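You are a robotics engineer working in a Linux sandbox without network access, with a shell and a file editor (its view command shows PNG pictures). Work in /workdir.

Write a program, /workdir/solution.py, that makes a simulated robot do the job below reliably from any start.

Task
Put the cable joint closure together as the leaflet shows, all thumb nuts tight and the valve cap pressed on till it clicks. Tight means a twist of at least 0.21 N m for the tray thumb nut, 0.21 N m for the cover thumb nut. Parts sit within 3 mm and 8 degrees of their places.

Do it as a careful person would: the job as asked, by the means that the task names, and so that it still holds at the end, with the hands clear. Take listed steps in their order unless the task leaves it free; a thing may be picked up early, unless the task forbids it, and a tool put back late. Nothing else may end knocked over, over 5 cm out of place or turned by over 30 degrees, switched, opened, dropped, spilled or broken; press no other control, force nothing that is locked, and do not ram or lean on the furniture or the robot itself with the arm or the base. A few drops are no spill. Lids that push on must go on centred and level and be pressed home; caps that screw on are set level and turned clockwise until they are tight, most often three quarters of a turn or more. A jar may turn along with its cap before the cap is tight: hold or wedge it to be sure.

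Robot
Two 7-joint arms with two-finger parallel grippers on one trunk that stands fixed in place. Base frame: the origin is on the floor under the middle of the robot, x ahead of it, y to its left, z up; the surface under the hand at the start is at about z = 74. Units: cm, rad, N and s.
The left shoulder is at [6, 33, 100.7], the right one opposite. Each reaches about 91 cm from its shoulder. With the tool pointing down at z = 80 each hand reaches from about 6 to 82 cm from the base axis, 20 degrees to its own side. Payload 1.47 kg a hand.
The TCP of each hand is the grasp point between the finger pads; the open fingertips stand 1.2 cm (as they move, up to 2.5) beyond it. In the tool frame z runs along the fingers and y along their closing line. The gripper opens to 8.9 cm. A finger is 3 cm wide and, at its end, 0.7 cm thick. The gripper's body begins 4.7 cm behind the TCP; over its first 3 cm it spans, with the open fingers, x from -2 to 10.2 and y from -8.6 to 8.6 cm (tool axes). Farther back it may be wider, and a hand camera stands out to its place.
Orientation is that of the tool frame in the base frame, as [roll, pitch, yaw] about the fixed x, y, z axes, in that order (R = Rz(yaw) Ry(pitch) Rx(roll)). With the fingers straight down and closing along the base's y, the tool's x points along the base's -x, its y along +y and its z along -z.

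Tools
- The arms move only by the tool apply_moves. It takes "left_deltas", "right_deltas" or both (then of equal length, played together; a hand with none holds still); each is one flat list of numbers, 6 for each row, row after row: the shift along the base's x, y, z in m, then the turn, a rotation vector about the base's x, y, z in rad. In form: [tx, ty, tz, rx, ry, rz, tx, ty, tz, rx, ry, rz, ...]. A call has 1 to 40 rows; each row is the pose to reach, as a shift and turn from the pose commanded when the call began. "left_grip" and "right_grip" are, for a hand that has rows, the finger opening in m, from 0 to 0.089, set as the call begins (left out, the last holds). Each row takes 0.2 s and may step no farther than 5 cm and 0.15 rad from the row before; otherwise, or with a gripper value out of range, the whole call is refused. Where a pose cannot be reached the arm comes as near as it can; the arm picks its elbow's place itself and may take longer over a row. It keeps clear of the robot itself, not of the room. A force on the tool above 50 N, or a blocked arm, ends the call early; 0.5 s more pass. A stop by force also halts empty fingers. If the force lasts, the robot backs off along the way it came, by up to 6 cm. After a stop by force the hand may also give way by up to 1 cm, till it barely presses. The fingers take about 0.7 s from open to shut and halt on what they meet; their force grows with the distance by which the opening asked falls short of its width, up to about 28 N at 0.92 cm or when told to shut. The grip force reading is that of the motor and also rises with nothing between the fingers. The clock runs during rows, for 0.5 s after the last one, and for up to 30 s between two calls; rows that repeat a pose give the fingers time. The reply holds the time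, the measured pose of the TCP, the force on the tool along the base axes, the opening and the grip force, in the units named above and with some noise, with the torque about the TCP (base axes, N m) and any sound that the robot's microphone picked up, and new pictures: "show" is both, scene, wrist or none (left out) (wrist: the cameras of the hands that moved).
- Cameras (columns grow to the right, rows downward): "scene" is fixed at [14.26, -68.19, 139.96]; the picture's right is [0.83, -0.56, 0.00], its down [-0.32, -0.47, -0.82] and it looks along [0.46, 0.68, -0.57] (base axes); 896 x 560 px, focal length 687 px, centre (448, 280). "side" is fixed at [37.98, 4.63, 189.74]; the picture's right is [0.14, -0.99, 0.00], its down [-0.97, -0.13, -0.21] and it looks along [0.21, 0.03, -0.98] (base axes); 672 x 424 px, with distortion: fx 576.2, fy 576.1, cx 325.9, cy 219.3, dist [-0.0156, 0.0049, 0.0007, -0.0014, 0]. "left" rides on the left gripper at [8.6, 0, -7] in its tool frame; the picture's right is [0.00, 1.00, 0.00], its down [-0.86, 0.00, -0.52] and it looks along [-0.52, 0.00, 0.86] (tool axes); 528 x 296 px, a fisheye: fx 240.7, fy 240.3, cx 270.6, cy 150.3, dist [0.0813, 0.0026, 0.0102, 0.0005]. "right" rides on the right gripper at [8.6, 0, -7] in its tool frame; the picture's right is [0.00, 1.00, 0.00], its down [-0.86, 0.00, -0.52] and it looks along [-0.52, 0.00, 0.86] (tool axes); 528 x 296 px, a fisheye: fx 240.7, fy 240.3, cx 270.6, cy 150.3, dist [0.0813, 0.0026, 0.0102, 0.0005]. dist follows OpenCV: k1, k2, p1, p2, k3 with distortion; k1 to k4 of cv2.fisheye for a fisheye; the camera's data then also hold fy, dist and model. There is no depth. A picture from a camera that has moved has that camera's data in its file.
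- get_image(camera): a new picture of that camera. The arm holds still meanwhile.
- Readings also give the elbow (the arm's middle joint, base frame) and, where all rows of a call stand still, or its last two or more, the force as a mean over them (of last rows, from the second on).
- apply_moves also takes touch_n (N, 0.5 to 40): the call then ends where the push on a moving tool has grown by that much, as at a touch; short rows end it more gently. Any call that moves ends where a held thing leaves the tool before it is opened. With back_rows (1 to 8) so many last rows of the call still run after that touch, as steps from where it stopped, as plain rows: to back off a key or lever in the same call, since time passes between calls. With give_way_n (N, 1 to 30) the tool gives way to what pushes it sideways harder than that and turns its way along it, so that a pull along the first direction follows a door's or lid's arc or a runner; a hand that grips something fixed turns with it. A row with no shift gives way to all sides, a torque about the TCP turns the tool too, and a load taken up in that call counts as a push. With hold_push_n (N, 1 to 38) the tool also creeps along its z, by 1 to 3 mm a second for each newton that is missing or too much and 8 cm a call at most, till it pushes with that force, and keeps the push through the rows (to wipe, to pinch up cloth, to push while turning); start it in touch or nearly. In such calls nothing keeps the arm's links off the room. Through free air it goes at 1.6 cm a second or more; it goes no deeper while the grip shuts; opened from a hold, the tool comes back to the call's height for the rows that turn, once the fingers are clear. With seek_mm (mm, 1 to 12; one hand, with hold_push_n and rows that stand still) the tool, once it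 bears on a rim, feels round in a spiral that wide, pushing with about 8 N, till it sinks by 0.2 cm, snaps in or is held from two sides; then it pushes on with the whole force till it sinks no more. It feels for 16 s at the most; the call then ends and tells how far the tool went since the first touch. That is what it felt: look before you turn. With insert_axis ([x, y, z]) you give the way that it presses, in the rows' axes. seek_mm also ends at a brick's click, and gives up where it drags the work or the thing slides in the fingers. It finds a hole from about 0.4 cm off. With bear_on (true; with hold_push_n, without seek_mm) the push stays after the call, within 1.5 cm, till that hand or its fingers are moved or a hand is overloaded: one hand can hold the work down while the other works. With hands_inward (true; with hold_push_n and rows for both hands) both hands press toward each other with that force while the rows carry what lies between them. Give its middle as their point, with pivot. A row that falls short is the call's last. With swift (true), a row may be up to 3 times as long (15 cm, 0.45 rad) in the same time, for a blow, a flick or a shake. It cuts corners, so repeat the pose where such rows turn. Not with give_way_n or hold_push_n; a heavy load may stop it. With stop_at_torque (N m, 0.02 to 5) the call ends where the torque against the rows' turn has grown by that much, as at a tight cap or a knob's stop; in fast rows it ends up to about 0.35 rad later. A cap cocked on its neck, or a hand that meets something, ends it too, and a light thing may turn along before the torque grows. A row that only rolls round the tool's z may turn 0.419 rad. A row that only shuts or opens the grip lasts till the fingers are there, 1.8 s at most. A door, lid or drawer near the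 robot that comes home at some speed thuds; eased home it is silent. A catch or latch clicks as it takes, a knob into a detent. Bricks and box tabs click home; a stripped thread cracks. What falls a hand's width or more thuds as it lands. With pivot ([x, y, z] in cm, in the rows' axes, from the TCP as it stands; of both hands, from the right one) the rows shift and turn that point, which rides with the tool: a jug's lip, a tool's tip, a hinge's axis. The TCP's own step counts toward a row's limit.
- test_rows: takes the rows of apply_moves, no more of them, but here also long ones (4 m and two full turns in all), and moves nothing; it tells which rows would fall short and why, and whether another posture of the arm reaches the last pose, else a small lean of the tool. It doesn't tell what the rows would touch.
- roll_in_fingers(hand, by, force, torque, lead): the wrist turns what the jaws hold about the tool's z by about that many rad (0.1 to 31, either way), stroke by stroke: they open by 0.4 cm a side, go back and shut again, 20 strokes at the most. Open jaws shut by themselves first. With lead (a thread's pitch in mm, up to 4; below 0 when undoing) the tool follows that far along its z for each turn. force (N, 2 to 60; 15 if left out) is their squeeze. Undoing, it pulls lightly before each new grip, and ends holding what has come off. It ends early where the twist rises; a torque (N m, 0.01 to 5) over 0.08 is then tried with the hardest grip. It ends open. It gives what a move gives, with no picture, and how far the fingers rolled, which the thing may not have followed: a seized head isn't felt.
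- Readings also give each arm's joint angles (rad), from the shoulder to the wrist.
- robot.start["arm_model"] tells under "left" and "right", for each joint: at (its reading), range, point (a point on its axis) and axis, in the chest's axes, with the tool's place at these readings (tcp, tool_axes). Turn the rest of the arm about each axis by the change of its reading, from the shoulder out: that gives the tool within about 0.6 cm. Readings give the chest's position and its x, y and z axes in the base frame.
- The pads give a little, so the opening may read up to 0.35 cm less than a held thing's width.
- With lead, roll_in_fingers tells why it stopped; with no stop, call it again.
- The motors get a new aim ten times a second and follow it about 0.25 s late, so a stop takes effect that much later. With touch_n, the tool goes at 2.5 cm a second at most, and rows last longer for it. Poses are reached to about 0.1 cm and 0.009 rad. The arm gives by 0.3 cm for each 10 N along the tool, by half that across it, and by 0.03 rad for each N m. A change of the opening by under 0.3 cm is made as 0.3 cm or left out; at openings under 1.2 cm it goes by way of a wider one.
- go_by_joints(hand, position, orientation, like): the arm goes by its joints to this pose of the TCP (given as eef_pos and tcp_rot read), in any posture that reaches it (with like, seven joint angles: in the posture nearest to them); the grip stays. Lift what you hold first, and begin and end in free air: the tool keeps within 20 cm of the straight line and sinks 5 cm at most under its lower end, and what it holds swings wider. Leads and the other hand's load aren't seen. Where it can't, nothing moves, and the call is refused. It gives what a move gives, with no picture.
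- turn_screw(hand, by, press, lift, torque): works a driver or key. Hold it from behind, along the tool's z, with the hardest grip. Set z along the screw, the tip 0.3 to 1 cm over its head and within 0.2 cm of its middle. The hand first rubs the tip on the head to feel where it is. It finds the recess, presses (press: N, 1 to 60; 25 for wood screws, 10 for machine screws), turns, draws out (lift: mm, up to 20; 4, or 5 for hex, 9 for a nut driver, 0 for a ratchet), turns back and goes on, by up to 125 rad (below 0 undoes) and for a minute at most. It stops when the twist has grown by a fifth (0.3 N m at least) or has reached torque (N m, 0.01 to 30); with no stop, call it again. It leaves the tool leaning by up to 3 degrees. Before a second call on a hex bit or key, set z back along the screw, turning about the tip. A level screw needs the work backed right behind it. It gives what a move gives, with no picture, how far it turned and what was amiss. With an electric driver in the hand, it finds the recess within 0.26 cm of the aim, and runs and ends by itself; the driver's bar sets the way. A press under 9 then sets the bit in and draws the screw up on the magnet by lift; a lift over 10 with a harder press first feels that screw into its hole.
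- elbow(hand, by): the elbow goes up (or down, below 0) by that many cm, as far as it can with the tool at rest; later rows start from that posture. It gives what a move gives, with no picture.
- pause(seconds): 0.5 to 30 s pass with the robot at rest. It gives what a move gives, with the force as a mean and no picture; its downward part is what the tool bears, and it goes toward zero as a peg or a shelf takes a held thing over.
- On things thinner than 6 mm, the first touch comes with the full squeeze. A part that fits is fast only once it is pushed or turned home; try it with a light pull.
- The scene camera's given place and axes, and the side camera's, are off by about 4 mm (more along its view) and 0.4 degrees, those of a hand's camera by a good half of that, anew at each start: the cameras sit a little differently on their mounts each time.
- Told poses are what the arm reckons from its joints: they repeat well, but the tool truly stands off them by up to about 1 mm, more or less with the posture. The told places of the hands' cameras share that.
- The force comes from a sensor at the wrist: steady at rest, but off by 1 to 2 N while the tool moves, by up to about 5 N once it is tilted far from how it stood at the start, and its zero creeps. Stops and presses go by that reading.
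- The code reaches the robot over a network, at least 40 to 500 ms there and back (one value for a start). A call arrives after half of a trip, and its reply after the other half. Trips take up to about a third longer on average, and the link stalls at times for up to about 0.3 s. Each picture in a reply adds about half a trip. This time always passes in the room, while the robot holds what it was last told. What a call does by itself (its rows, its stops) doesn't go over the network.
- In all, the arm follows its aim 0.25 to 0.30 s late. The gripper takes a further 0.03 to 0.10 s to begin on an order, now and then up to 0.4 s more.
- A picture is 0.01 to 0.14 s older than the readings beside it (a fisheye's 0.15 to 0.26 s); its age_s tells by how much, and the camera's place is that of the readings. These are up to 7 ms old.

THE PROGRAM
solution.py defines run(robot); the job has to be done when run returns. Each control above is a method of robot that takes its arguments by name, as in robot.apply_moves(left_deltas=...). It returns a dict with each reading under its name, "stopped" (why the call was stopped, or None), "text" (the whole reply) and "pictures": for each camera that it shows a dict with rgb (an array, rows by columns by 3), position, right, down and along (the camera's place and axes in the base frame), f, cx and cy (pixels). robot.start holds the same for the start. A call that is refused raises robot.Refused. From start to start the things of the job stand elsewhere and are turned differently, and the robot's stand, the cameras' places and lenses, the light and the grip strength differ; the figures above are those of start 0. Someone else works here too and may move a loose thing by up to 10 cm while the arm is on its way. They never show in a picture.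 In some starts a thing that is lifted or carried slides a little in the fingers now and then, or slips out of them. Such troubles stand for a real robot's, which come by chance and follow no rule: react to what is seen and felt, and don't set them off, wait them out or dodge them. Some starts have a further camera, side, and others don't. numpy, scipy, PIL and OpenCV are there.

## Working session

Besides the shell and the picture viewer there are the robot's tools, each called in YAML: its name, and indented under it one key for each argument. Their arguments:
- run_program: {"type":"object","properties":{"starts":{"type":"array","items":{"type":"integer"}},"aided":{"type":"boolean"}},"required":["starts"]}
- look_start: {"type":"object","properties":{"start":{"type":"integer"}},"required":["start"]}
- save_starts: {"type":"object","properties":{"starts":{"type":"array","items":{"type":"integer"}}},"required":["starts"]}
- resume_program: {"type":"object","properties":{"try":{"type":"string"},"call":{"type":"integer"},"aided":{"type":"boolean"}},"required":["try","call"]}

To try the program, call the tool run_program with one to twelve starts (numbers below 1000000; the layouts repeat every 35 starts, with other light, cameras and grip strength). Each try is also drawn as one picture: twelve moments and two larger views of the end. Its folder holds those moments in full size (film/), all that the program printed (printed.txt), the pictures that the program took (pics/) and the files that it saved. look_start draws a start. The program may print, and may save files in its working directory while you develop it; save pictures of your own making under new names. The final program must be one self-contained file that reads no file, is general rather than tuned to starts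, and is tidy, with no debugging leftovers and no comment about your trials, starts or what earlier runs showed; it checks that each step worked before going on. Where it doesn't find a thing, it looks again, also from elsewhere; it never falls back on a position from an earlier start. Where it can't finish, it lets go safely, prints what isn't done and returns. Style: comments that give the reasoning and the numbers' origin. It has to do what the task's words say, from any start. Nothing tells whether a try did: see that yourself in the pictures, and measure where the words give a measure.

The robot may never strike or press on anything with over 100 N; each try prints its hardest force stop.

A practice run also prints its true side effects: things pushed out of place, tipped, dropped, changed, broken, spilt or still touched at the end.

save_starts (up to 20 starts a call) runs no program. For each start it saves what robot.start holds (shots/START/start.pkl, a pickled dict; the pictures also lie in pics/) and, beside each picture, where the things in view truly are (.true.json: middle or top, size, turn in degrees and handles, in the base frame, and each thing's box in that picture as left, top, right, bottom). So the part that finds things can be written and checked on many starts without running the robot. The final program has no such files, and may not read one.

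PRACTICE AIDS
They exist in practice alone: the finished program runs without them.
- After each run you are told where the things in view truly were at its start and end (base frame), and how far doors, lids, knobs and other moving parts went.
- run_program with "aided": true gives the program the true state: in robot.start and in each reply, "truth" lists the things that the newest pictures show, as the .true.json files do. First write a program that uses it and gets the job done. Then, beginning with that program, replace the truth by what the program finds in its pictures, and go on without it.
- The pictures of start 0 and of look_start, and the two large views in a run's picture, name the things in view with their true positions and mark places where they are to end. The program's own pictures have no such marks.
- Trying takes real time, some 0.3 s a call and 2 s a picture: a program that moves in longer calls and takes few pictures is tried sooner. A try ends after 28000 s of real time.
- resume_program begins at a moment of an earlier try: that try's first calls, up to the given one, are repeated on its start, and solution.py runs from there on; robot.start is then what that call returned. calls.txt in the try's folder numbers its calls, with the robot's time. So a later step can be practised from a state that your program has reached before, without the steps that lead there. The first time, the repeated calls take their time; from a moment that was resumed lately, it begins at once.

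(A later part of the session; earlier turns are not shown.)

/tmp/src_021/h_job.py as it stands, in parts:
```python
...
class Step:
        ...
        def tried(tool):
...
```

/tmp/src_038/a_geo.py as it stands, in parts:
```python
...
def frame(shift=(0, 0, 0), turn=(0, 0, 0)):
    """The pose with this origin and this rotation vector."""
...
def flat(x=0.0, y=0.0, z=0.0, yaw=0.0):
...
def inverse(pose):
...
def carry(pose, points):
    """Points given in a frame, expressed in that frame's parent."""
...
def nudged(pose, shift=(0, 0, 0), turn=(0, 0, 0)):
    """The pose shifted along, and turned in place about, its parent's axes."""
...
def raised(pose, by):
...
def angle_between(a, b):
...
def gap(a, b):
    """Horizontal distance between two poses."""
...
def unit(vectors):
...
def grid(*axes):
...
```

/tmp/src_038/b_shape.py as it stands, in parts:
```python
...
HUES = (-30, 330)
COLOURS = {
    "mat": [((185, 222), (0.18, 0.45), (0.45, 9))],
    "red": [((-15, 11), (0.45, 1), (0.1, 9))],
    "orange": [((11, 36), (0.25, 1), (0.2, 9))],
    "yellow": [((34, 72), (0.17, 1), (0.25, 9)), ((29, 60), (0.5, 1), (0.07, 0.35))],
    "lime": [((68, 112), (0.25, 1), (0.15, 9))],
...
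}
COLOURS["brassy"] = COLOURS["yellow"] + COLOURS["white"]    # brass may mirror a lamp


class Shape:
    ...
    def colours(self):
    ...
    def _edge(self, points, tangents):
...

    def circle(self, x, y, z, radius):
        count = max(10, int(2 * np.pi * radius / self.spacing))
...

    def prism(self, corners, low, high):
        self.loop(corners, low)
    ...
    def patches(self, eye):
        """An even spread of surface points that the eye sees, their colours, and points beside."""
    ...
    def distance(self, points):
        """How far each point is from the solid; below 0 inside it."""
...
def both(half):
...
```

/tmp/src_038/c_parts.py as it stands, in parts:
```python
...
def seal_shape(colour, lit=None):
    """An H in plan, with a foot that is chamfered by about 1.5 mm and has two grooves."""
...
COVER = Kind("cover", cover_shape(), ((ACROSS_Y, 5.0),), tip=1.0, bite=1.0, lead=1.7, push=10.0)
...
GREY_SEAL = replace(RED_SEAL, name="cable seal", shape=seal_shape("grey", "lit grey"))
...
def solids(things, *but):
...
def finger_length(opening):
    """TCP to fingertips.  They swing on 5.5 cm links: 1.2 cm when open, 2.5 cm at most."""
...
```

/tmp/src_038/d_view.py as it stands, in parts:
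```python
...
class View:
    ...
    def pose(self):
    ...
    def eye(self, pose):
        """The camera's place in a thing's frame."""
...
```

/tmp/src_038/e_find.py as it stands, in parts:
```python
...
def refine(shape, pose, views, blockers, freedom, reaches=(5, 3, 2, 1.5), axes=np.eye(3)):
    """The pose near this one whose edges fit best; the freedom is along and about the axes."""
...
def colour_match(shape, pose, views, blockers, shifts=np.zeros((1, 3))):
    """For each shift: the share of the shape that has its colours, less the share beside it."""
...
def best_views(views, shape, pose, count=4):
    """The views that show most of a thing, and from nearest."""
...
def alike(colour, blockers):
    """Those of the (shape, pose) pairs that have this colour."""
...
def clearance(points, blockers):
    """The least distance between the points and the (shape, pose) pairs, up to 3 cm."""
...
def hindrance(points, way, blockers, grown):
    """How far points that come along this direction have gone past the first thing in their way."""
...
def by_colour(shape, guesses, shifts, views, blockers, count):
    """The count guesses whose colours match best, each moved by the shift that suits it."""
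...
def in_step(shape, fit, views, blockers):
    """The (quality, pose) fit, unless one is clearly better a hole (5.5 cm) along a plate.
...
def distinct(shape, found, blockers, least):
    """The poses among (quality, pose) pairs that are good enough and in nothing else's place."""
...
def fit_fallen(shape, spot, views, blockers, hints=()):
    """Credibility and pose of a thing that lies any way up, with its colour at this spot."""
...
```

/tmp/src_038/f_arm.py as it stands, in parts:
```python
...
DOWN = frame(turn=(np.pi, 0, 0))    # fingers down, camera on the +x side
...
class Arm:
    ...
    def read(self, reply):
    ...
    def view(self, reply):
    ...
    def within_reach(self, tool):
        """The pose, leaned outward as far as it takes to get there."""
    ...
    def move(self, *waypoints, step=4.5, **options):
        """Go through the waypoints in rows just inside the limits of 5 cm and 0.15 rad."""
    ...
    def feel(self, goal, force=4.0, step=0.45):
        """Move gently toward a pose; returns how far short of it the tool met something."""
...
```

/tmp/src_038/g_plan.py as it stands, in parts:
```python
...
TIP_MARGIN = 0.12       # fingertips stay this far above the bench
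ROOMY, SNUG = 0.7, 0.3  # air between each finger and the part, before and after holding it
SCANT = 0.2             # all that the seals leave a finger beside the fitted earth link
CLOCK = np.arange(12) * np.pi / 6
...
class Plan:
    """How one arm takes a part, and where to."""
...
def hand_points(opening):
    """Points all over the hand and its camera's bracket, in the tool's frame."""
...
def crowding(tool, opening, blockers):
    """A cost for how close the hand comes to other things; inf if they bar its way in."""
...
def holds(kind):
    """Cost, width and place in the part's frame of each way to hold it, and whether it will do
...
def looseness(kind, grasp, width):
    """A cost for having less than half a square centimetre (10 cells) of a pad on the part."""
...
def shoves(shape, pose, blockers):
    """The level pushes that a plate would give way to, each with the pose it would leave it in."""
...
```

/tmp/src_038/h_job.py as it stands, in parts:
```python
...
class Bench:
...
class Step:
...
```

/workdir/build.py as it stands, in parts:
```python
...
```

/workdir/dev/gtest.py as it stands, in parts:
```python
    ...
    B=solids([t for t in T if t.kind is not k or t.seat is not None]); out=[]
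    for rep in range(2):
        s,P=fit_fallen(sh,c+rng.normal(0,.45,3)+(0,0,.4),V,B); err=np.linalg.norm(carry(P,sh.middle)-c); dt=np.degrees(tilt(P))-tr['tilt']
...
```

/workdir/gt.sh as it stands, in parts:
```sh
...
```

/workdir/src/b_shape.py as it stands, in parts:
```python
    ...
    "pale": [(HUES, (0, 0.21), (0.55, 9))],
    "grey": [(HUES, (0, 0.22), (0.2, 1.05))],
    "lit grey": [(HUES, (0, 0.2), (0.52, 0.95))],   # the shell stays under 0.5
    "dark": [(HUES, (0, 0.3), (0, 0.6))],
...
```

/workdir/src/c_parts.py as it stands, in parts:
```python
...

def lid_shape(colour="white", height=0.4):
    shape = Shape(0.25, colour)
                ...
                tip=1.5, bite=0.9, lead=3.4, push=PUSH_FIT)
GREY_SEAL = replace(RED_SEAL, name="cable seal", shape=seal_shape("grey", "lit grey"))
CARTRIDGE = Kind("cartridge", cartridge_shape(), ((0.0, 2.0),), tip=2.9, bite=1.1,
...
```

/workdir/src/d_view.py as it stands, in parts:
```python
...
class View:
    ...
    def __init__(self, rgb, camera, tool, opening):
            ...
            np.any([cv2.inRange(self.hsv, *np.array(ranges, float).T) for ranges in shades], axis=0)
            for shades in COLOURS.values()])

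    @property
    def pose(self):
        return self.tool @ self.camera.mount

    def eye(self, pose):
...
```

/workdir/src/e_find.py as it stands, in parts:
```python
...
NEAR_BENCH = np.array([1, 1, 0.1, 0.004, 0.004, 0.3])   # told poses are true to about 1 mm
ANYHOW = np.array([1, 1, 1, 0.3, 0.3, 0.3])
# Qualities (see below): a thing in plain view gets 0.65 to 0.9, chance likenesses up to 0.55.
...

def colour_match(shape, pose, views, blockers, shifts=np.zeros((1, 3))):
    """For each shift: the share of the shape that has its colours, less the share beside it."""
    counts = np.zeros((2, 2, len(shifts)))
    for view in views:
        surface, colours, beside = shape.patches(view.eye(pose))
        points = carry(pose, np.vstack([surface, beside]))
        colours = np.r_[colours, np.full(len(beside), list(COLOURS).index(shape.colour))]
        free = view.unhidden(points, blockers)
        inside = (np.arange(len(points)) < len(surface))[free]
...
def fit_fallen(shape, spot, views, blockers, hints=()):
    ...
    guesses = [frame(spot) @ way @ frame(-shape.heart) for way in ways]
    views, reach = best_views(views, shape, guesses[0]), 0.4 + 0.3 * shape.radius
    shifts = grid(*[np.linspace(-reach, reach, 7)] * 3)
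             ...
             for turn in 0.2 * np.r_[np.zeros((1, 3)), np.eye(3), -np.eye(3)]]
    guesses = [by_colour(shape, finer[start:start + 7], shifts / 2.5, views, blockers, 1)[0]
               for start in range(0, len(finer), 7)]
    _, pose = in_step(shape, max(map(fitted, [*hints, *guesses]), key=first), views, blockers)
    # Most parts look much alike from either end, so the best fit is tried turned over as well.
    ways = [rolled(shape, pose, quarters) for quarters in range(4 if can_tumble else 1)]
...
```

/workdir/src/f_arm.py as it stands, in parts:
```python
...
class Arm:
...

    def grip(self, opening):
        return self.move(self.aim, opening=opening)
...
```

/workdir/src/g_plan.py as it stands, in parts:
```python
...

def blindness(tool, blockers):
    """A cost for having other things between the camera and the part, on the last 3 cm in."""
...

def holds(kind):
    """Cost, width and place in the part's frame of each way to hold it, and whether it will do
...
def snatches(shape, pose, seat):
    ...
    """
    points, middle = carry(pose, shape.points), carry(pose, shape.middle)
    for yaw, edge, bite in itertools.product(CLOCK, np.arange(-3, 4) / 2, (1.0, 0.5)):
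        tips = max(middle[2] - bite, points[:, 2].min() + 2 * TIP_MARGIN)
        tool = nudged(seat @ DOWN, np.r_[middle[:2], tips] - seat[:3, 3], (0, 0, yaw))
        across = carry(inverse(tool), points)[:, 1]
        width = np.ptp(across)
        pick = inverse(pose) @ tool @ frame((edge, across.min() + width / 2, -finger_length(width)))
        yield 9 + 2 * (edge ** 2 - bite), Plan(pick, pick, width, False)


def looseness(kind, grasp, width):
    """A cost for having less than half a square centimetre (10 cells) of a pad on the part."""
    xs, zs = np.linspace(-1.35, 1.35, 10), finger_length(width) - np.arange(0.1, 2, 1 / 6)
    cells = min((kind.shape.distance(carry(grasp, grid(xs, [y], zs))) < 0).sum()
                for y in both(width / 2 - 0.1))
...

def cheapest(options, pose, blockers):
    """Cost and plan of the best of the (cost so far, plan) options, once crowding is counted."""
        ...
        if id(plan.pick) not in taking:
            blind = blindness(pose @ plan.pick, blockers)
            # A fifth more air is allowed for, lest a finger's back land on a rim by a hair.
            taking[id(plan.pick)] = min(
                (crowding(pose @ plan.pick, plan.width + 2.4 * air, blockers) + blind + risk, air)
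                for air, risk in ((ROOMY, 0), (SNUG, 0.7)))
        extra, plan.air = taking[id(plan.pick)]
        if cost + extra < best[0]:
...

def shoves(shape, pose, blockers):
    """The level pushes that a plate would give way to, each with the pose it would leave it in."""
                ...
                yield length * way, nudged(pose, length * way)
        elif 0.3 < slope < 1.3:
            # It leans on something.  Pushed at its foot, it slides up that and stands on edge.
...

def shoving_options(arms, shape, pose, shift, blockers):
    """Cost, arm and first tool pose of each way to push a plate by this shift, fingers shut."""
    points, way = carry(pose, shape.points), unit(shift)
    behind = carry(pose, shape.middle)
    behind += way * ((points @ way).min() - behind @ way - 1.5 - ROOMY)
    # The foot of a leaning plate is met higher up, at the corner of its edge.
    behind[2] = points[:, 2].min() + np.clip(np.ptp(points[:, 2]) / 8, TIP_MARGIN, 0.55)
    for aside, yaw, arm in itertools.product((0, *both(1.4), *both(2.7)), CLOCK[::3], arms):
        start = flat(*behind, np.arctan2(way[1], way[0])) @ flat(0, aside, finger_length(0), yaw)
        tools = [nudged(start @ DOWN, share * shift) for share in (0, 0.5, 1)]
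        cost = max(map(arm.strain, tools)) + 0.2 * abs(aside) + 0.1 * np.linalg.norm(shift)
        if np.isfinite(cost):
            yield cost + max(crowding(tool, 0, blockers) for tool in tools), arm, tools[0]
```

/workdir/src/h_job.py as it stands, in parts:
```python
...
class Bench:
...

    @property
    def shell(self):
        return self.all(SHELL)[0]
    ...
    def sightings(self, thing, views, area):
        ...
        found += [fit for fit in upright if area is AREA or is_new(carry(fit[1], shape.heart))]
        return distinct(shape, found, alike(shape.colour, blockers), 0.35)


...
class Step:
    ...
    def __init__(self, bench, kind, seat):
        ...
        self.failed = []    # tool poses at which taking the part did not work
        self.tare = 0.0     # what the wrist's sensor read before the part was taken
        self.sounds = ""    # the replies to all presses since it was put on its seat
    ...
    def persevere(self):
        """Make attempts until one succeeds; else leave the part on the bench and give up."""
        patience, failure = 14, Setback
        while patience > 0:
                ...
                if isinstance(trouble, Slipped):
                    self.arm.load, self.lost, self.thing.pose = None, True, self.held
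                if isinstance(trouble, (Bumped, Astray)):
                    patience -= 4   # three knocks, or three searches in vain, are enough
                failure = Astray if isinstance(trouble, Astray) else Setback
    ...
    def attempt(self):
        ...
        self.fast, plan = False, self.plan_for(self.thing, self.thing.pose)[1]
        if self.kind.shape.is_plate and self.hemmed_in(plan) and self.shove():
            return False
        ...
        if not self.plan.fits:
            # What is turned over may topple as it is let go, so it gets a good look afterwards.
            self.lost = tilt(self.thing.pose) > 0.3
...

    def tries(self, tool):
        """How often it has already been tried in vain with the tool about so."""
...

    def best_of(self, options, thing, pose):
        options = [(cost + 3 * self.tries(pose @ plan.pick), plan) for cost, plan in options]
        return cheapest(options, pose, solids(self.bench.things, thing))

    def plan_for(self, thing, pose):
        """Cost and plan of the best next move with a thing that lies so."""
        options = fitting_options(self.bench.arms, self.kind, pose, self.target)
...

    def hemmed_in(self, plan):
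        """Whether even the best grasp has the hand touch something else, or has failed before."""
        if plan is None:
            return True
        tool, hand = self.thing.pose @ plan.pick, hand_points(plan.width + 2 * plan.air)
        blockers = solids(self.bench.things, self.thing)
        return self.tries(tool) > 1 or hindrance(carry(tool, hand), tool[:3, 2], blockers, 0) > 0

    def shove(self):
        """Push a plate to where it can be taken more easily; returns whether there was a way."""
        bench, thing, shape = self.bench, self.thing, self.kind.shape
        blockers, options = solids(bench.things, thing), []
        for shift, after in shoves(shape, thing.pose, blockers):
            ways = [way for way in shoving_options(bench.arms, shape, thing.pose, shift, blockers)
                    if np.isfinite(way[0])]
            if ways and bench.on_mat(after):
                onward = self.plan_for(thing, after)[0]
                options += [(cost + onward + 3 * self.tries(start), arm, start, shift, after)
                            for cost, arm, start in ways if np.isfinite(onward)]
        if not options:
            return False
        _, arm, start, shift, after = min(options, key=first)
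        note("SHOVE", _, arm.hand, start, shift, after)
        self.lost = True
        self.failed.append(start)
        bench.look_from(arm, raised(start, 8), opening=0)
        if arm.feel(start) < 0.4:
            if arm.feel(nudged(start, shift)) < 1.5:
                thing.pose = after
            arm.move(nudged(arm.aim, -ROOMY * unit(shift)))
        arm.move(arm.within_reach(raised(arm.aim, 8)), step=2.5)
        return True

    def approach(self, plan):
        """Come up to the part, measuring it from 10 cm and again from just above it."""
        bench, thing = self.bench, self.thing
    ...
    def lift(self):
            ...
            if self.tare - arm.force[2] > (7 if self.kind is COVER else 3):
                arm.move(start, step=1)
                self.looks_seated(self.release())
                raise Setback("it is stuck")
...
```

```bash
cd /workdir && python3 - <<'E'
exec(open('/workdir/dev/ed.py').read())
between('    def circle(self, x, y, z, radius):','    def prism(','''    def circle(self, x, y, z, radius, axis=2):
        count = max(10, int(2 * np.pi * radius / self.spacing))
        angle = np.arange(count) * 2 * np.pi / count
        cos, sin = np.cos(angle), np.sin(angle)
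        out, along = np.roll([np.c_[cos, sin, 0 * cos], np.c_[-sin, cos, 0 * cos]], axis + 1, 2)
        self._edge(out * radius + (x, y, z), along)

''')
sub('''def lid_shape(''','''def cable_seal_shape():
    """The grey seals have a black membrane on either side."""
    shape = seal_shape("grey", "lit grey")
    for x in both(1.05):
        shape.circle(x, 0, 1.7, 0.68, axis=0)
    return shape


def lid_shape(''')
sub('shape=seal_shape("grey", "lit grey"))','shape=cable_seal_shape())')
sub('''            for shades in COLOURS.values()])
''','''            for shades in COLOURS.values()])
        # In the shade of the shell, a seal's upper face is merely lighter than all around it.
        value = np.uint8(np.minimum(self.hsv[..., 2], 1) * 255)
        lighter = value > np.maximum(1.25 * cv2.medianBlur(value, 101), 80)
        self.masks[LIT_GREY] |= self.masks[GREY] & lighter & (value < 140)
''')
sub('''# brass may mirror a lamp
''','''# brass may mirror a lamp
GREY, LIT_GREY = map(list(COLOURS).index, ("grey", "lit grey"))
''')
sub('''def colour_match(shape, pose, views, blockers, shifts=np.zeros((1, 3))):
    """For each shift: the share of the shape that has its colours, less the share beside it."""
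''','''def colour_match(shape, pose, views, blockers, shifts=np.zeros((1, 3))):
    """For each shift: the share of the shape that has its colours, less the share beside it."""
''')
sub('''        surface, colours, beside = shape.patches(view.eye(pose))
''','''        surface, colours, beside = shape.patches(view.eye(pose))
        if len(shifts) > 1:     # a grey thing can be told from the shell only by its upper faces
            colours[(colours == GREY) & (shape.distance(surface + pose[2, :3] / 10) > 0.06)] = LIT_GREY
''')
E
sed -n 183,195p src/b_shape.py; time ./gt.sh '*cable_in*'
```

```text
        past = np.maximum(self.low - points, points - self.high)
        return np.linalg.norm(np.maximum(past, 0), axis=-1) + np.minimum(past.max(-1), 0)

    def distance(self, points):
        """How far each point is from the solid; below 0 inside it."""
        points = points[:, None]
        past_box = np.maximum(self.boxes[:, 0] - points, points - self.boxes[:, 1])
        past_rod = np.stack([
            np.linalg.norm(points[..., :2] - self.rods[:, :2], axis=-1) - self.rods[:, 2],
            np.maximum(self.rods[:, 3] - points[..., 2], points[..., 2] - self.rods[:, 4])], -1)
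        return np.hstack([np.linalg.norm(np.maximum(past, 0), axis=-1) + np.minimum(past.max(-1), 0)
                          for past in (past_box, past_rod)]).min(1)

421_221_cable | 180 | 0.41 e1.0 dt-31 miss | 0.47 e0.9 dt-111 miss
422_143_cable | 90 | 0.47 e0.7 dt-64 miss | 0.47 e0.9 dt-56 miss
422_210_cable | 90 | 0.78 e0.1 dt3  | 0.52 e1.2 dt-63 miss
423_130_cable | 90 | 0.47 e0.7 dt-67 miss | 0.47 e0.6 dt-67 miss
423_182_cable | 32 | 0.82 e0.1 dt0  | 0.82 e0.1 dt0 
423_203_cable | 0 | 0.63 e0.1 dt1  | 0.63 e0.1 dt1 
424_082_cable | 0 | 0.68 e0.0 dt0  | 0.68 e0.0 dt0 
424_148_cable | 0 | 0.61 e0.2 dt7  | 0.72 e0.1 dt1 
425_077_cable | 0 | 0.68 e0.1 dt0  | 0.68 e0.1 dt0 
425_101_cable | 0 | 0.45 e1.3 dt116 miss | 0.40 e2.4 dt40 miss
427_176_cable | 90 | 0.42 e0.8 dt-66 miss | 0.53 e0.7 dt0 miss
427_255_cable | 90 | 0.33 e0.9 dt-1 miss | 0.37 e0.2 dt-53 miss
428_082_cable | 0 | 0.66 e0.4 dt13 WRONG | 0.66 e0.4 dt13 WRONG
428_130_cable | 90 | 0.42 e0.5 dt-20 miss | 0.42 e0.6 dt64 miss
431_067_cable | 0 | 0.69 e0.1 dt1  | 0.69 e0.1 dt1 
431_110_cable | 180 | 0.50 e0.3 dt-5 miss | 0.43 e0.7 dt-116 miss
431_189_cable | 180 | 0.39 e0.8 dt-27 miss | 0.35 e0.9 dt-25 miss
432_069_cable | 0 | 0.66 e0.1 dt1  | 0.50 e0.7 dt25 miss
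432_103_cable | 24 | 0.77 e0.1 dt-1  | 0.77 e0.1 dt-1 
ok 11 20
ok 5 18
real	2m3.161s
user	3m53.017s
sys	0m1.835s
```

```bash
cd /workdir && python3 - <<'E'
exec(open('/workdir/dev/ed.py').read())
sub('''    _, pose = in_step(shape, max(map(fitted, [*hints, *guesses]), key=first), views, blockers)
''','''    if shape.radius < 5:
        # Its colour tells little of how a small thing is turned, but most often it lies flat.
        guesses += [refine(shape, guess, views, blockers, np.array([1, 1, 1, 0, 0, 0.3]), (12, 9, 6))
                    for guess in by_colour(shape, level, shifts, views, blockers, 40)]
    _, pose = in_step(shape, max(map(fitted, [*hints, *guesses]), key=first), views, blockers)
''')
sub('''    views, reach = best_views(views, shape, guesses[0])''','''    level = [guess for guess in guesses if max(*abs(guess[2, :2]), guess[2, 2]) > 0.99]
    views, reach = best_views(views, shape, guesses[0])''')
E
time ./gt.sh '*cable_in*'
```

```text
421_221_cable | 180 | 0.53 e0.1 dt-1 miss | 0.53 e0.1 dt-1 miss
422_143_cable | 90 | 0.64 e0.1 dt0  | 0.65 e0.1 dt0 
422_210_cable | 90 | 0.77 e0.1 dt1  | 0.77 e0.1 dt1 
423_130_cable | 90 | 0.72 e0.2 dt-1  | 0.72 e0.2 dt-1 
423_182_cable | 32 | 0.82 e0.1 dt0  | 0.82 e0.1 dt0 
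423_203_cable | 0 | 0.63 e0.1 dt1  | 0.63 e0.1 dt1 
424_082_cable | 0 | 0.68 e0.0 dt0  | 0.68 e0.0 dt0 
424_148_cable | 0 | 0.72 e0.1 dt1  | 0.72 e0.1 dt1 
425_077_cable | 0 | 0.68 e0.1 dt0  | 0.68 e0.1 dt0 
425_101_cable | 0 | 0.60 e0.2 dt1  | 0.60 e0.2 dt1 
427_176_cable | 90 | 0.73 e0.1 dt0  | 0.73 e0.1 dt0 
427_255_cable | 90 | 0.67 e0.1 dt2  | 0.67 e0.1 dt2 
428_082_cable | 0 | 0.70 e0.2 dt3  | 0.70 e0.2 dt3 
428_130_cable | 90 | 0.54 e0.4 dt8 miss | 0.57 e0.2 dt0 
431_067_cable | 0 | 0.69 e0.1 dt1  | 0.69 e0.1 dt1 
431_110_cable | 180 | 0.50 e0.3 dt-5 miss | 0.49 e0.2 dt-1 miss
431_189_cable | 180 | 0.50 e0.1 dt0 miss | 0.50 e0.1 dt-1 miss
432_069_cable | 0 | 0.66 e0.1 dt1  | 0.66 e0.1 dt1 
432_103_cable | 24 | 0.77 e0.1 dt-1  | 0.77 e0.1 dt-1 
ok 15 18
ok 16 20
real	3m10.017s
user	6m0.209s
sys	0m2.362s
```

```bash
cd /workdir && python3 - <<'E'
exec(open('/workdir/dev/ed.py').read())
between('''        # In the shade of the shell, a seal's upper face''','''
    @property''','''        # In the shade of the shell, a seal's upper face is merely a half lighter than all around.
        value = self.hsv[..., 2]
        around = cv2.medianBlur(np.uint8(np.minimum(value, 1) * 255), 101) / 255
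        self.masks[UPPER_GREY] &= (value > 1.2 * around) | (around > 0.5)
''')
sub('''GREY, LIT_GREY = map(list(COLOURS).index, ("grey", "lit grey"))''','''GREY, UPPER_GREY = map(list(COLOURS).index, ("grey", "upper grey"))''')
sub('''    "grey": [(HUES, (0, 0.22), (0.2, 1.05))],
''','''    "grey": [(HUES, (0, 0.22), (0.1, 1.05))],
    "upper grey": [(HUES, (0, 0.22), (0.2, 1.05))],
''')
between('''        if len(shifts) > 1:''','''        points = carry(pose, np.vstack([surface''','''        if GREY in colours:     # only the upper faces stand out from the shell
            colours[shape.distance(surface + pose[2, :3] / 10) > 0.06] = UPPER_GREY
''')
E
cat > dev/gfalse.py <<'E'
exec(open('/workdir/dev/caselib.py').read())
rng=np.random.default_rng(0); out=[]
for f in sorted(glob.glob('/workdir/gc/*_in*'))[int(sys.argv[1])::2]:
    if 'cable' in f: continue
    es,tr=pickle.load(open(f,'rb')); V=[viewof(e) for e in es]; sh=GREY_SEAL.shape; T=thingsof(es[-1]); S=T[0].pose; c=carry(inverse(S),tr['centre'])
    B=solids([t for t in T if t.kind.name!=es[-1]['kind'] or t.seat is not None])
    s,P=fit_fallen(sh,carry(S,(c[0]*.6,-np.sign(c[1])*2,3)),V,B); out.append('%.2f@z%.0f'%(s,carry(P,sh.middle)[2]-74))
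print(*out)
E
./gt.sh '*cable_in*'; (OMP_NUM_THREADS=1 python3 dev/gfalse.py 0 & OMP_NUM_THREADS=1 python3 dev/gfalse.py 1; wait)
```

```text
421_221_cable | 180 | 0.60 e0.1 dt-1  | 0.60 e0.1 dt-1 
422_143_cable | 90 | 0.76 e0.1 dt0  | 0.76 e0.1 dt0 
422_210_cable | 90 | 0.74 e0.1 dt1  | 0.74 e0.1 dt1 
423_130_cable | 90 | 0.71 e0.2 dt-1  | 0.70 e0.2 dt-1 
423_182_cable | 32 | 0.59 e0.5 dt-16 WRONG | 0.61 e0.5 dt-16 WRONG
423_203_cable | 0 | 0.71 e0.1 dt1  | 0.71 e0.1 dt1 
424_082_cable | 0 | 0.77 e0.0 dt0  | 0.77 e0.0 dt0 
424_148_cable | 0 | 0.81 e0.1 dt1  | 0.81 e0.1 dt1 
425_077_cable | 0 | 0.76 e0.1 dt0  | 0.76 e0.1 dt0 
425_101_cable | 0 | 0.72 e0.2 dt1  | 0.72 e0.2 dt1 
427_176_cable | 90 | 0.76 e0.1 dt0  | 0.76 e0.1 dt0 
427_255_cable | 90 | 0.68 e0.1 dt2  | 0.69 e0.1 dt2 
428_082_cable | 0 | 0.73 e0.2 dt3  | 0.73 e0.2 dt3 
428_130_cable | 90 | 0.58 e0.2 dt0  | 0.58 e0.2 dt0 
431_067_cable | 0 | 0.77 e0.1 dt1  | 0.77 e0.1 dt1 
431_110_cable | 180 | 0.56 e0.2 dt-1 miss | 0.55 e0.2 dt-1 miss
431_189_cable | 180 | 0.57 e0.1 dt-1  | 0.57 e0.1 dt-1 
432_069_cable | 0 | 0.76 e0.1 dt1  | 0.76 e0.1 dt1 
432_103_cable | 24 | 0.81 e0.1 dt-1  | 0.80 e0.1 dt-1 
ok 16 18
ok 18 20
0.22@z3 0.26@z4 0.21@z3 0.25@z3 0.31@z4 0.26@z4 0.22@z3 0.24@z3 0.25@z3 0.22@z3 0.36@z3 0.29@z3 0.28@z4 0.25@z2 0.23@z5
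0.25@z3 0.25@z4 0.30@z4 0.34@z3 0.27@z4 0.25@z3 0.24@z4 0.24@z3 0.37@z3 0.44@z3 0.22@z2 0.20@z3 0.25@z3 0.25@z3 0.25@z3
```

```bash
cd /workdir && sed -i 's/for rep in range(2):/for rep in range(int(os.environ.get("REP",2))):/' dev/gtest.py && time REP=1 ./gt.sh '*_[bce][la][ar][nt]*' | grep -v "e0.[012] dt-\?[0-4] $"; REP=1 ./gt.sh '*cable_out*'
```

```text
421_114_blank | 90 | 0.67 e0.1 dt-90 
423_389_blank | 90 | 0.70 e0.3 dt2 
430_129_blank | 90 | 0.53 e0.1 dt0 miss
ok 32 33
ok 34 34
422_157_cable | 90 | 0.73 e0.0 dt0 
422_173_cable | 90 | 0.77 e0.0 dt0 
422_186_cable | 0 | 0.74 e0.0 dt0 
422_327_cable | 90 | 0.74 e0.1 dt0 
422_345_cable | 0 | 0.74 e0.1 dt0 
423_146_cable | 90 | 0.76 e0.1 dt0 
423_158_cable | 0 | 0.73 e0.0 dt0 
424_136_cable | 0 | 0.79 e0.1 dt0 
427_190_cable | 90 | 0.80 e0.1 dt0 
427_205_cable | 0 | 0.78 e0.0 dt0 
427_222_cable | 0 | 0.78 e0.0 dt0 
427_268_cable | 90 | 0.78 e0.1 dt0 
427_282_cable | 90 | 0.78 e0.1 dt0 
427_392_cable | 180 | 0.74 e0.0 dt0 
427_407_cable | 90 | 0.73 e0.1 dt0 
432_114_cable | 0 | 0.72 e0.1 dt0 
ok 8 8
ok 8 8
real	4m56.937s
user	9m33.632s
sys	0m0.305s
```

```bash
cd /workdir && python3 - <<'E'
exec(open('/workdir/dev/ed.py').read())
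# fit_fallen tidy
sub('''    level = [guess for guess in guesses if max(*abs(guess[2, :2]), guess[2, 2]) > 0.99]
''','')
sub('''    guesses = [by_colour(shape, finer[start:start + 7], shifts / 2.5, views, blockers, 1)[0]
               for start in range(0, len(finer), 7)]
''','''    starts = [by_colour(shape, finer[index:index + 7], shifts / 2.5, views, blockers, 1)[0]
              for index in range(0, len(finer), 7)]
''')
between('''    if shape.radius < 5:
        # Its colour tells little''','''    # Most parts look much alike''','''    if shape.radius < 5:
        # Colours tell little of how a small thing is turned, so each way of lying flat is tried.
        level = [guess for guess in guesses if max(*abs(guess[2, :2]), guess[2, 2]) > 0.99]
        starts += [refine(shape, guess, views, blockers, LEVEL, (12, 9, 6))
                   for guess in by_colour(shape, level, shifts, views, blockers, len(level))]
    _, pose = in_step(shape, max(map(fitted, [*hints, *starts]), key=first), views, blockers)
''')
sub('''ANYHOW = np.array''','''LEVEL = np.array([1, 1, 1, 0, 0, 0.3])
ANYHOW = np.array''')
# snatches: width within the fingers' lane
between('''    points, middle = carry(pose, shape.points), carry(pose, shape.middle)
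    for yaw, edge, bite''','def looseness(','''    points, middle = carry(pose, shape.points), carry(pose, shape.middle)
    for yaw, edge, depth in itertools.product(CLOCK, np.arange(-3, 4) / 2, (0.8, 0.6, 0.35)):
        tips = points[:, 2].max() - depth * np.ptp(points[:, 2])
        tool = nudged(seat @ DOWN, np.r_[middle[:2], tips] - seat[:3, 3], (0, 0, yaw)) @ flat(edge)
        x, y, z = carry(inverse(tool), points).T
        within = y[(abs(x) < 1.6) & (z < -0.3)]
        # The fingers have to get down to its widest place, or it is squeezed out.
        if len(within) and np.ptp(within) > np.ptp(y) - 0.1:
            width = np.ptp(y)
            pick = inverse(pose) @ tool @ frame((0, y.min() + width / 2, -finger_length(width)))
            yield 10 + 2 * edge ** 2 - 4 * depth, Plan(pick, pick, width, False)


''')
sub('''            blind = blindness(pose @ plan.pick, blockers)
            # A fifth more air is allowed for, lest a finger's back land on a rim by a hair.
            taking[id(plan.pick)] = min(
                (crowding(pose @ plan.pick, plan.width + 2.4 * air, blockers) + blind + risk, air)
                for air, risk in ((ROOMY, 0), (SNUG, 0.7)))
''','''            taking[id(plan.pick)] = way_in(pose @ plan.pick, plan.width, blockers)
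''')
between('def blindness(','def holds(','''def way_in(tool, width, blockers):
    """The cost of taking something this wide with the tool here, and the air to come in with."""
    if clearance(carry(tool, hand_points(max(width - 0.4, 0))), blockers) < -0.2:
        return np.inf, SNUG     # the fingers would close on something else as well
    sight = np.linspace((8.6, 0, -10), (0.7, 0, 0), 15)     # the camera's, on the last 3 cm in
    blindness = 2.0 * (clearance(carry(tool, sight), blockers) < 0.6)
    # A fifth more air is allowed for, lest a finger's back land on a rim by a hair.
    return min((crowding(tool, width + 2.4 * air, blockers) + blindness + risk, air)
               for air, risk in ((ROOMY, 0), (SNUG, 0.7)))


''')
between('def shoves(','''        elif 0.3 < slope''','''def shoves(shape, pose, seat, blockers):
    """The level pushes that a part would give way to, each with the pose it would leave it in."""
    points, middle = carry(pose, shape.points), carry(pose, shape.middle)
    # A plate goes along or across itself, a small part along or across the shell.
    for axis, sign in itertools.product((pose if shape.is_plate else seat)[:3, :2].T, (-1, 1)):
        way, slope = unit(sign * axis * (1, 1, 0)), np.arcsin(np.clip(sign * axis[2], -1, 1))
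        if abs(slope) < 0.3:
            for tenths in range(1, 17):
                shift = way * shape.radius * tenths / 10
                if clearance(points + shift, blockers) < -0.2:
                    break
                if tenths % 4 == 0:
                    yield shift, nudged(pose, shift)
''')
between('def shoving_options(','''        tools = [nudged(start @ DOWN''','''def shoving_options(arms, shape, pose, shift, blockers):
    """Cost, arm and first tool pose of each way to move a part by this shift, fingers shut.

    A plate is pushed from behind.  A small part that needs it has no room there, and is dragged.
    """
    points, way, tips = carry(pose, shape.points), unit(shift), carry(pose, shape.middle)
    if shape.is_plate:
        tips += way * ((points @ way).min() - tips @ way - 1.5 - ROOMY)
        # The foot of a leaning plate is met higher up, at the corner of its edge.
        tips[2] = points[:, 2].min() + np.clip(np.ptp(points[:, 2]) / 8, TIP_MARGIN, 0.55)
        offsets = grid([0], (0, *both(1.4), *both(2.7)))
    else:
        tips[2] = points[:, 2].max() - 0.2
        offsets = grid(*[(0, *both(0.8))] * 2)
    for offset, yaw, arm in itertools.product(offsets, CLOCK[::3], arms):
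        start = flat(*tips, np.arctan2(way[1], way[0])) @ flat(*offset, finger_length(0), yaw)
''')
sub("0.2 * abs(aside) + 0.1","0.2 * abs(offset).sum() + 0.1")
sub('''    def grip(self, opening):''','''    def shove(self, start, shift):
        """Come down behind a thing and push it along; returns whether that went as planned."""
        if self.feel(start) > 0.4:
            return False
        short = self.feel(nudged(start, shift))
        self.move(nudged(self.aim, -0.7 * unit(shift)))
        return short < 1.5

    def drag(self, start, shift):
        """Come down on a thing and draw it along, pressing lightly; returns whether it was met."""
        on_top = 0 < self.feel(raised(start, -1.0)) < 1.7
        if on_top:
            self.move(*[self.aim] * 5, nudged(self.aim, shift), step=0.25, hold_push_n=5)
        return on_top

    def grip(self, opening):''')
between('    def tries(self, tool):','    def plan_for(','''    def best_of(self, options, thing, pose):
        options = [(cost + staleness(pose @ plan.pick, self.failed)
                    + staleness(plan.goal, self.lain), plan) for cost, plan in options]
        return cheapest(options, pose, solids(self.bench.things, thing))

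''')
sub('''def cheapest(''','''def staleness(pose, earlier):
    """A cost for each of the earlier poses that was about the same as this one."""
    return 3 * sum(gap(pose, other) < 1.5 and angle_between(pose, other) < 0.4 for other in earlier)


def cheapest(''')
sub('''        self.tare = 0.0 ''','''        self.lain = []      # poses from which the part could not be fitted
        self.tare = 0.0 ''')
sub('''        if self.kind.shape.is_plate and self.hemmed_in(plan) and self.shove():''','''        if self.hemmed_in(plan) and self.shove():''')
sub('''            # What is turned over may topple''','''            self.lain.append(self.thing.pose)
            # What is turned over may topple''')
between('    def hemmed_in(','    def approach(','''    def hemmed_in(self, plan):
        """Whether even the best grasp has the hand touch something else, or two have failed."""
        if self.kind is COVER or gap(self.thing.pose, self.target) < 0.9:
            return False
        if plan is None:
            return True
        tool, hand = self.thing.pose @ plan.pick, hand_points(plan.width + 2 * plan.air)
        blockers = solids(self.bench.things, self.thing)
        return (hindrance(carry(tool, hand), tool[:3, 2], blockers, 0) > 0
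                or sum(gap(tool, other) < 2 for other in self.failed) > 1)

    def shove(self):
        """Push the part to where it can be taken more easily; returns whether there was a way."""
        bench, thing, shape = self.bench, self.thing, self.kind.shape
        blockers, options = solids(bench.things, thing), []
        for shift, after in shoves(shape, thing.pose, self.target, blockers):
            ways = [way for way in shoving_options(bench.arms, shape, thing.pose, shift, blockers)
                    if np.isfinite(way[0])]
            if ways and bench.on_mat(after):
                onward = self.plan_for(thing, after)[0]
                options += [(cost + onward + staleness(start, self.failed), arm, start, shift, after)
                            for cost, arm, start in ways if np.isfinite(onward)]
        if not options:
            return False
        _, arm, start, shift, after = min(options, key=first)
        note("SHOVE", _, arm.hand, start, shift, after)
        self.lost = True
        self.failed.append(start)
        bench.look_from(arm, raised(start, 8), opening=0)
        if (arm.shove if shape.is_plate else arm.drag)(start, shift):
            thing.pose = after
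        arm.move(arm.within_reach(raised(arm.aim, 8)), step=2.5)
        return True

''')
sub('''                arm.move(start, step=1)
''','''                with suppress(Slipped):     # as the load is taken off, it feels like a slip
                    arm.move(start, step=1)
                self.failed.append(start)
''')
sub('''                    self.arm.load, self.lost, self.thing.pose = None, True, self.held
''','''                    self.arm.load, self.lost, self.thing.pose = None, True, self.held
                    self.arm.grip(self.plan.width + 2 * SCANT)      # lest they hold something else
''')
sub("patience, failure = 14, Setback","patience, failure = 21, Setback")
sub("patience -= 4 ","patience -= 6 ")
sub('''        return distinct(shape, found, alike(shape.colour, blockers), 0.35)
''','''        poses = distinct(shape, found, alike(shape.colour, blockers), 0.35)
        return sorted(poses, key=lambda pose: gap(pose, thing.pose) > 13)
''')
E
sed -i 's/^    if len(sys.argv)>1: c,p=.*/    c,p=st.plan_for(t,P); st.plan=p; note("   =>",c,st.hemmed_in(p)); t0=time.time()\n    if st.hemmed_in(p):\n        try: note("   no way",st.shove())\n        except AttributeError: note("   ",inverse(b.shell.pose)@st.failed[-1],time.time()-t0)/; s/^    for l in sorted(L.*//; s/for f in sorted(glob.glob(.\/tmp\/hard_\*.)):/for f in sorted(glob.glob("\/tmp\/hard_*"))[int(sys.argv[1])::2]:/' dev/hard.py; python3 build.py;  (OMP_NUM_THREADS=1 python3 dev/hard.py 0 > /tmp/h0.txt 2>&1 & OMP_NUM_THREADS=1 python3 dev/hard.py 1 > /tmp/h1.txt 2>&1; wait); cat /tmp/h0.txt /tmp/h1.txt | cut -c1-110
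```

```text
# cartridge [3.4,-1.1,1.9] [-0.74,0.67,-0.0]
#    => 10.861 True
# SHOVE 11.169 right <53.94,-15.29,79.08 y5.1 t180.0> [-0.095,1.072,-0.0] <52.46,-16.04,75.85 y52.8 t90.0>
#     <3.40,-1.07,5.10 y90.0 t179.9> 32.626
# cable seal [7.4,2.6,2.6] [0.0,-0.0,1.0]
#    => 4.882 True
# SHOVE 3.064 right <57.20,-19.80,80.46 y5.1 t180.0> [-1.002,-0.089,-0.0] <56.92,-19.03,74.85 y-114.5 t0.1>
#     <8.18,1.78,6.48 y90.0 t179.9> 30.665
# cable seal [8.0,-1.3,1.9] [0.95,-0.32,0.0]
#    => 18.301 True
# SHOVE 15.055 right <54.13,-19.89,79.13 y5.1 t180.0> [2.003,0.177,0.0] <56.54,-18.07,75.85 y-71.8 t90.0>
#     <8.00,-1.28,5.15 y90.0 t179.9> 23.751
# tray thumb nut [7.3,-2.8,1.7] [0.0,-0.0,1.0]
#    => 13.214 True
# SHOVE 1.614 right <52.58,-19.29,78.68 y5.1 t180.0> [-0.29,3.278,-0.0] <52.29,-16.01,74.85 y-71.8 t0.1>
#     <7.26,-2.78,4.70 y90.0 t179.9> 43.393
# earth link [-5.4,-1.4,1.6] [1.0,-0.02,0.0]
#    => 22.911 True
# SHOVE 22.776 right <52.02,-6.59,78.48 y95.1 t180.0> [-0.126,1.428,-0.0] <52.57,-3.11,75.55 y-71.8 t89.9>
#     <-5.44,-2.21,4.51 y180.0 t179.9> 6.725
# blanking seal [3.2,-1.1,1.9] [-0.14,-0.99,0.0]
#    => 18.080 True
# SHOVE 11.745 right <53.12,-15.16,79.08 y95.1 t180.0> [-0.177,2.003,-0.0] <55.42,-13.18,75.85 y-71.8 t90.0>
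#     <3.20,-1.88,5.11 y180.0 t179.9> 48.833
# cable seal [10.1,-0.2,2.4] [-0.85,0.53,-0.0]
#    => 18.647 True
# SHOVE 11.467 right <55.43,-21.86,80.22 y5.1 t180.0> [1.002,0.089,0.0] <55.67,-23.27,76.42 y153.0 t90.0>
#     <10.07,-0.16,6.24 y90.0 t179.9> 11.655
# blanking seal [10.2,0.1,1.9] [-0.99,0.15,-0.0]
#    => 18.131 True
# SHOVE 13.001 right <55.74,-21.96,79.08 y95.1 t180.0> [-0.177,2.003,-0.0] <55.46,-21.64,75.85 y-71.8 t90.1>
#     <10.20,0.14,5.10 y180.0 t179.9> 6.529
# cartridge [-7.5,-2.3,1.9] [-0.27,-0.96,0.0]
#    => inf True
# SHOVE 19.938 right <51.72,-4.50,79.08 y5.1 t180.0> [2.145,0.19,0.0] <56.12,-4.74,75.85 y169.2 t90.0>
#     <-7.54,-2.32,5.11 y90.0 t179.9> 17.870
# tray thumb nut [-8.9,-2.5,2.2] [-0.39,0.92,-0.0]
#    => 32.620 True
# SHOVE 19.679 right <51.43,-3.13,79.76 y95.1 t180.0> [0.073,-0.82,0.0] <50.79,-4.33,76.19 y27.9 t90.0>
#     <-8.93,-2.50,5.79 y180.0 t179.9> 46.191
# cartridge [-10.7,-2.6,3.2] [0.0,-0.0,1.0]
#    => 26.649 True
# SHOVE 2.401 right <51.24,-2.13,81.66 y5.1 t180.0> [0.285,-3.217,0.0] <51.45,-4.56,74.85 y-71.8 t0.1>
#     <-9.94,-2.60,7.70 y90.0 t179.9> 81.637
# blanking seal [-3.6,-1.0,1.9] [0.08,1.0,0.0]
#    => 17.744 False
# cable seal [7.7,2.5,2.6] [0.0,-0.0,1.0]
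#    => 7.234 True
# SHOVE 2.000 right <57.93,-20.09,80.46 y95.1 t180.0> [-2.003,-0.177,-0.0] <55.86,-19.47,74.85 y3.0 t0.1>
#     <8.53,2.48,6.48 y180.0 t179.9> 37.095
# earth link [6.4,-2.6,1.6] [0.5,-0.87,0.0]
#    => 20.048 True
# SHOVE 18.789 right <52.62,-17.67,78.48 y5.1 t180.0> [0.126,-1.428,0.0] <54.44,-18.75,75.55 y-71.8 t90.0>
#     <5.65,-2.59,4.51 y90.0 t179.9> 9.934
# cartridge [-10.4,3.0,3.2] [-0.0,-0.0,-1.0]
#    => inf True
# SHOVE 23.068 right <56.81,-1.97,81.66 y95.1 t180.0> [0.285,-3.217,0.0] <57.02,-4.39,79.43 y-71.8 t179.9>
#     <-9.62,2.97,7.70 y180.0 t179.9> 39.021
# blanking seal [-9.7,-2.8,2.6] [0.0,-0.0,1.0]
#    => inf True
# SHOVE 11.122 right <51.09,-2.36,80.46 y95.1 t180.0> [0.177,-2.003,0.0] <51.27,-4.36,74.85 y-145.6 t0.1>
#     <-9.74,-2.76,6.50 y180.0 t179.9> 34.936
# blanking seal [9.5,0.4,2.6] [-0.0,0.0,-1.0]
#    => 28.523 False
# blanking seal [7.3,2.9,1.9] [-0.95,-0.3,-0.0]
#    => 26.728 True
# SHOVE 13.361 right <58.32,-19.64,79.08 y5.1 t180.0> [-2.003,-0.177,-0.0] <56.89,-20.58,75.85 y-71.8 t90.1>
#     <8.11,2.92,5.10 y90.0 t179.9> 21.699
```

```bash
cd /workdir && ls && wc -l src/*.py && ls dev && ls runs | tail -15
```

```text
build.py
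cands.py
cases
chk.py
dev
dr.py
ev.sh
gc
gt.sh
lay.py
mock.py
mont.py
moved.py
old
pics
plan.py
r2.sh
replan.py
resurvey.py
rough.py
routes.py
runs
shots
show.py
showcase.py
slips.py
sm.py
solution.py
src
start0
sum.sh
survchk.py
tr.sh
tw.py
v
    95 src/a_geo.py
   205 src/b_shape.py
   235 src/c_parts.py
   138 src/d_view.py
   344 src/e_find.py
   230 src/f_arm.py
   263 src/g_plan.py
   769 src/h_job.py
  2279 total
base0.py
caselib.py
cases.py
cast.py
col.py
drop.py
drop2.py
drop3.py
drop4.py
e1.py
e2.py
e3.py
e4.py
e5.py
e6.py
ed.py
gcases.py
gfalse.py
gtest.py
hard.py
inshell.py
lib.py
m1.py
m2.py
meas.py
mkresume.py
note.py
rel.py
resume.py
shv.py
spy.py
surv.py
tri.py
x.py
037_start493
037_start546
037_start565
038_start420
038_start421
038_start422
038_start423
038_start424
038_start425
038_start426
038_start427
038_start428
038_start430
038_start431
038_start432
```

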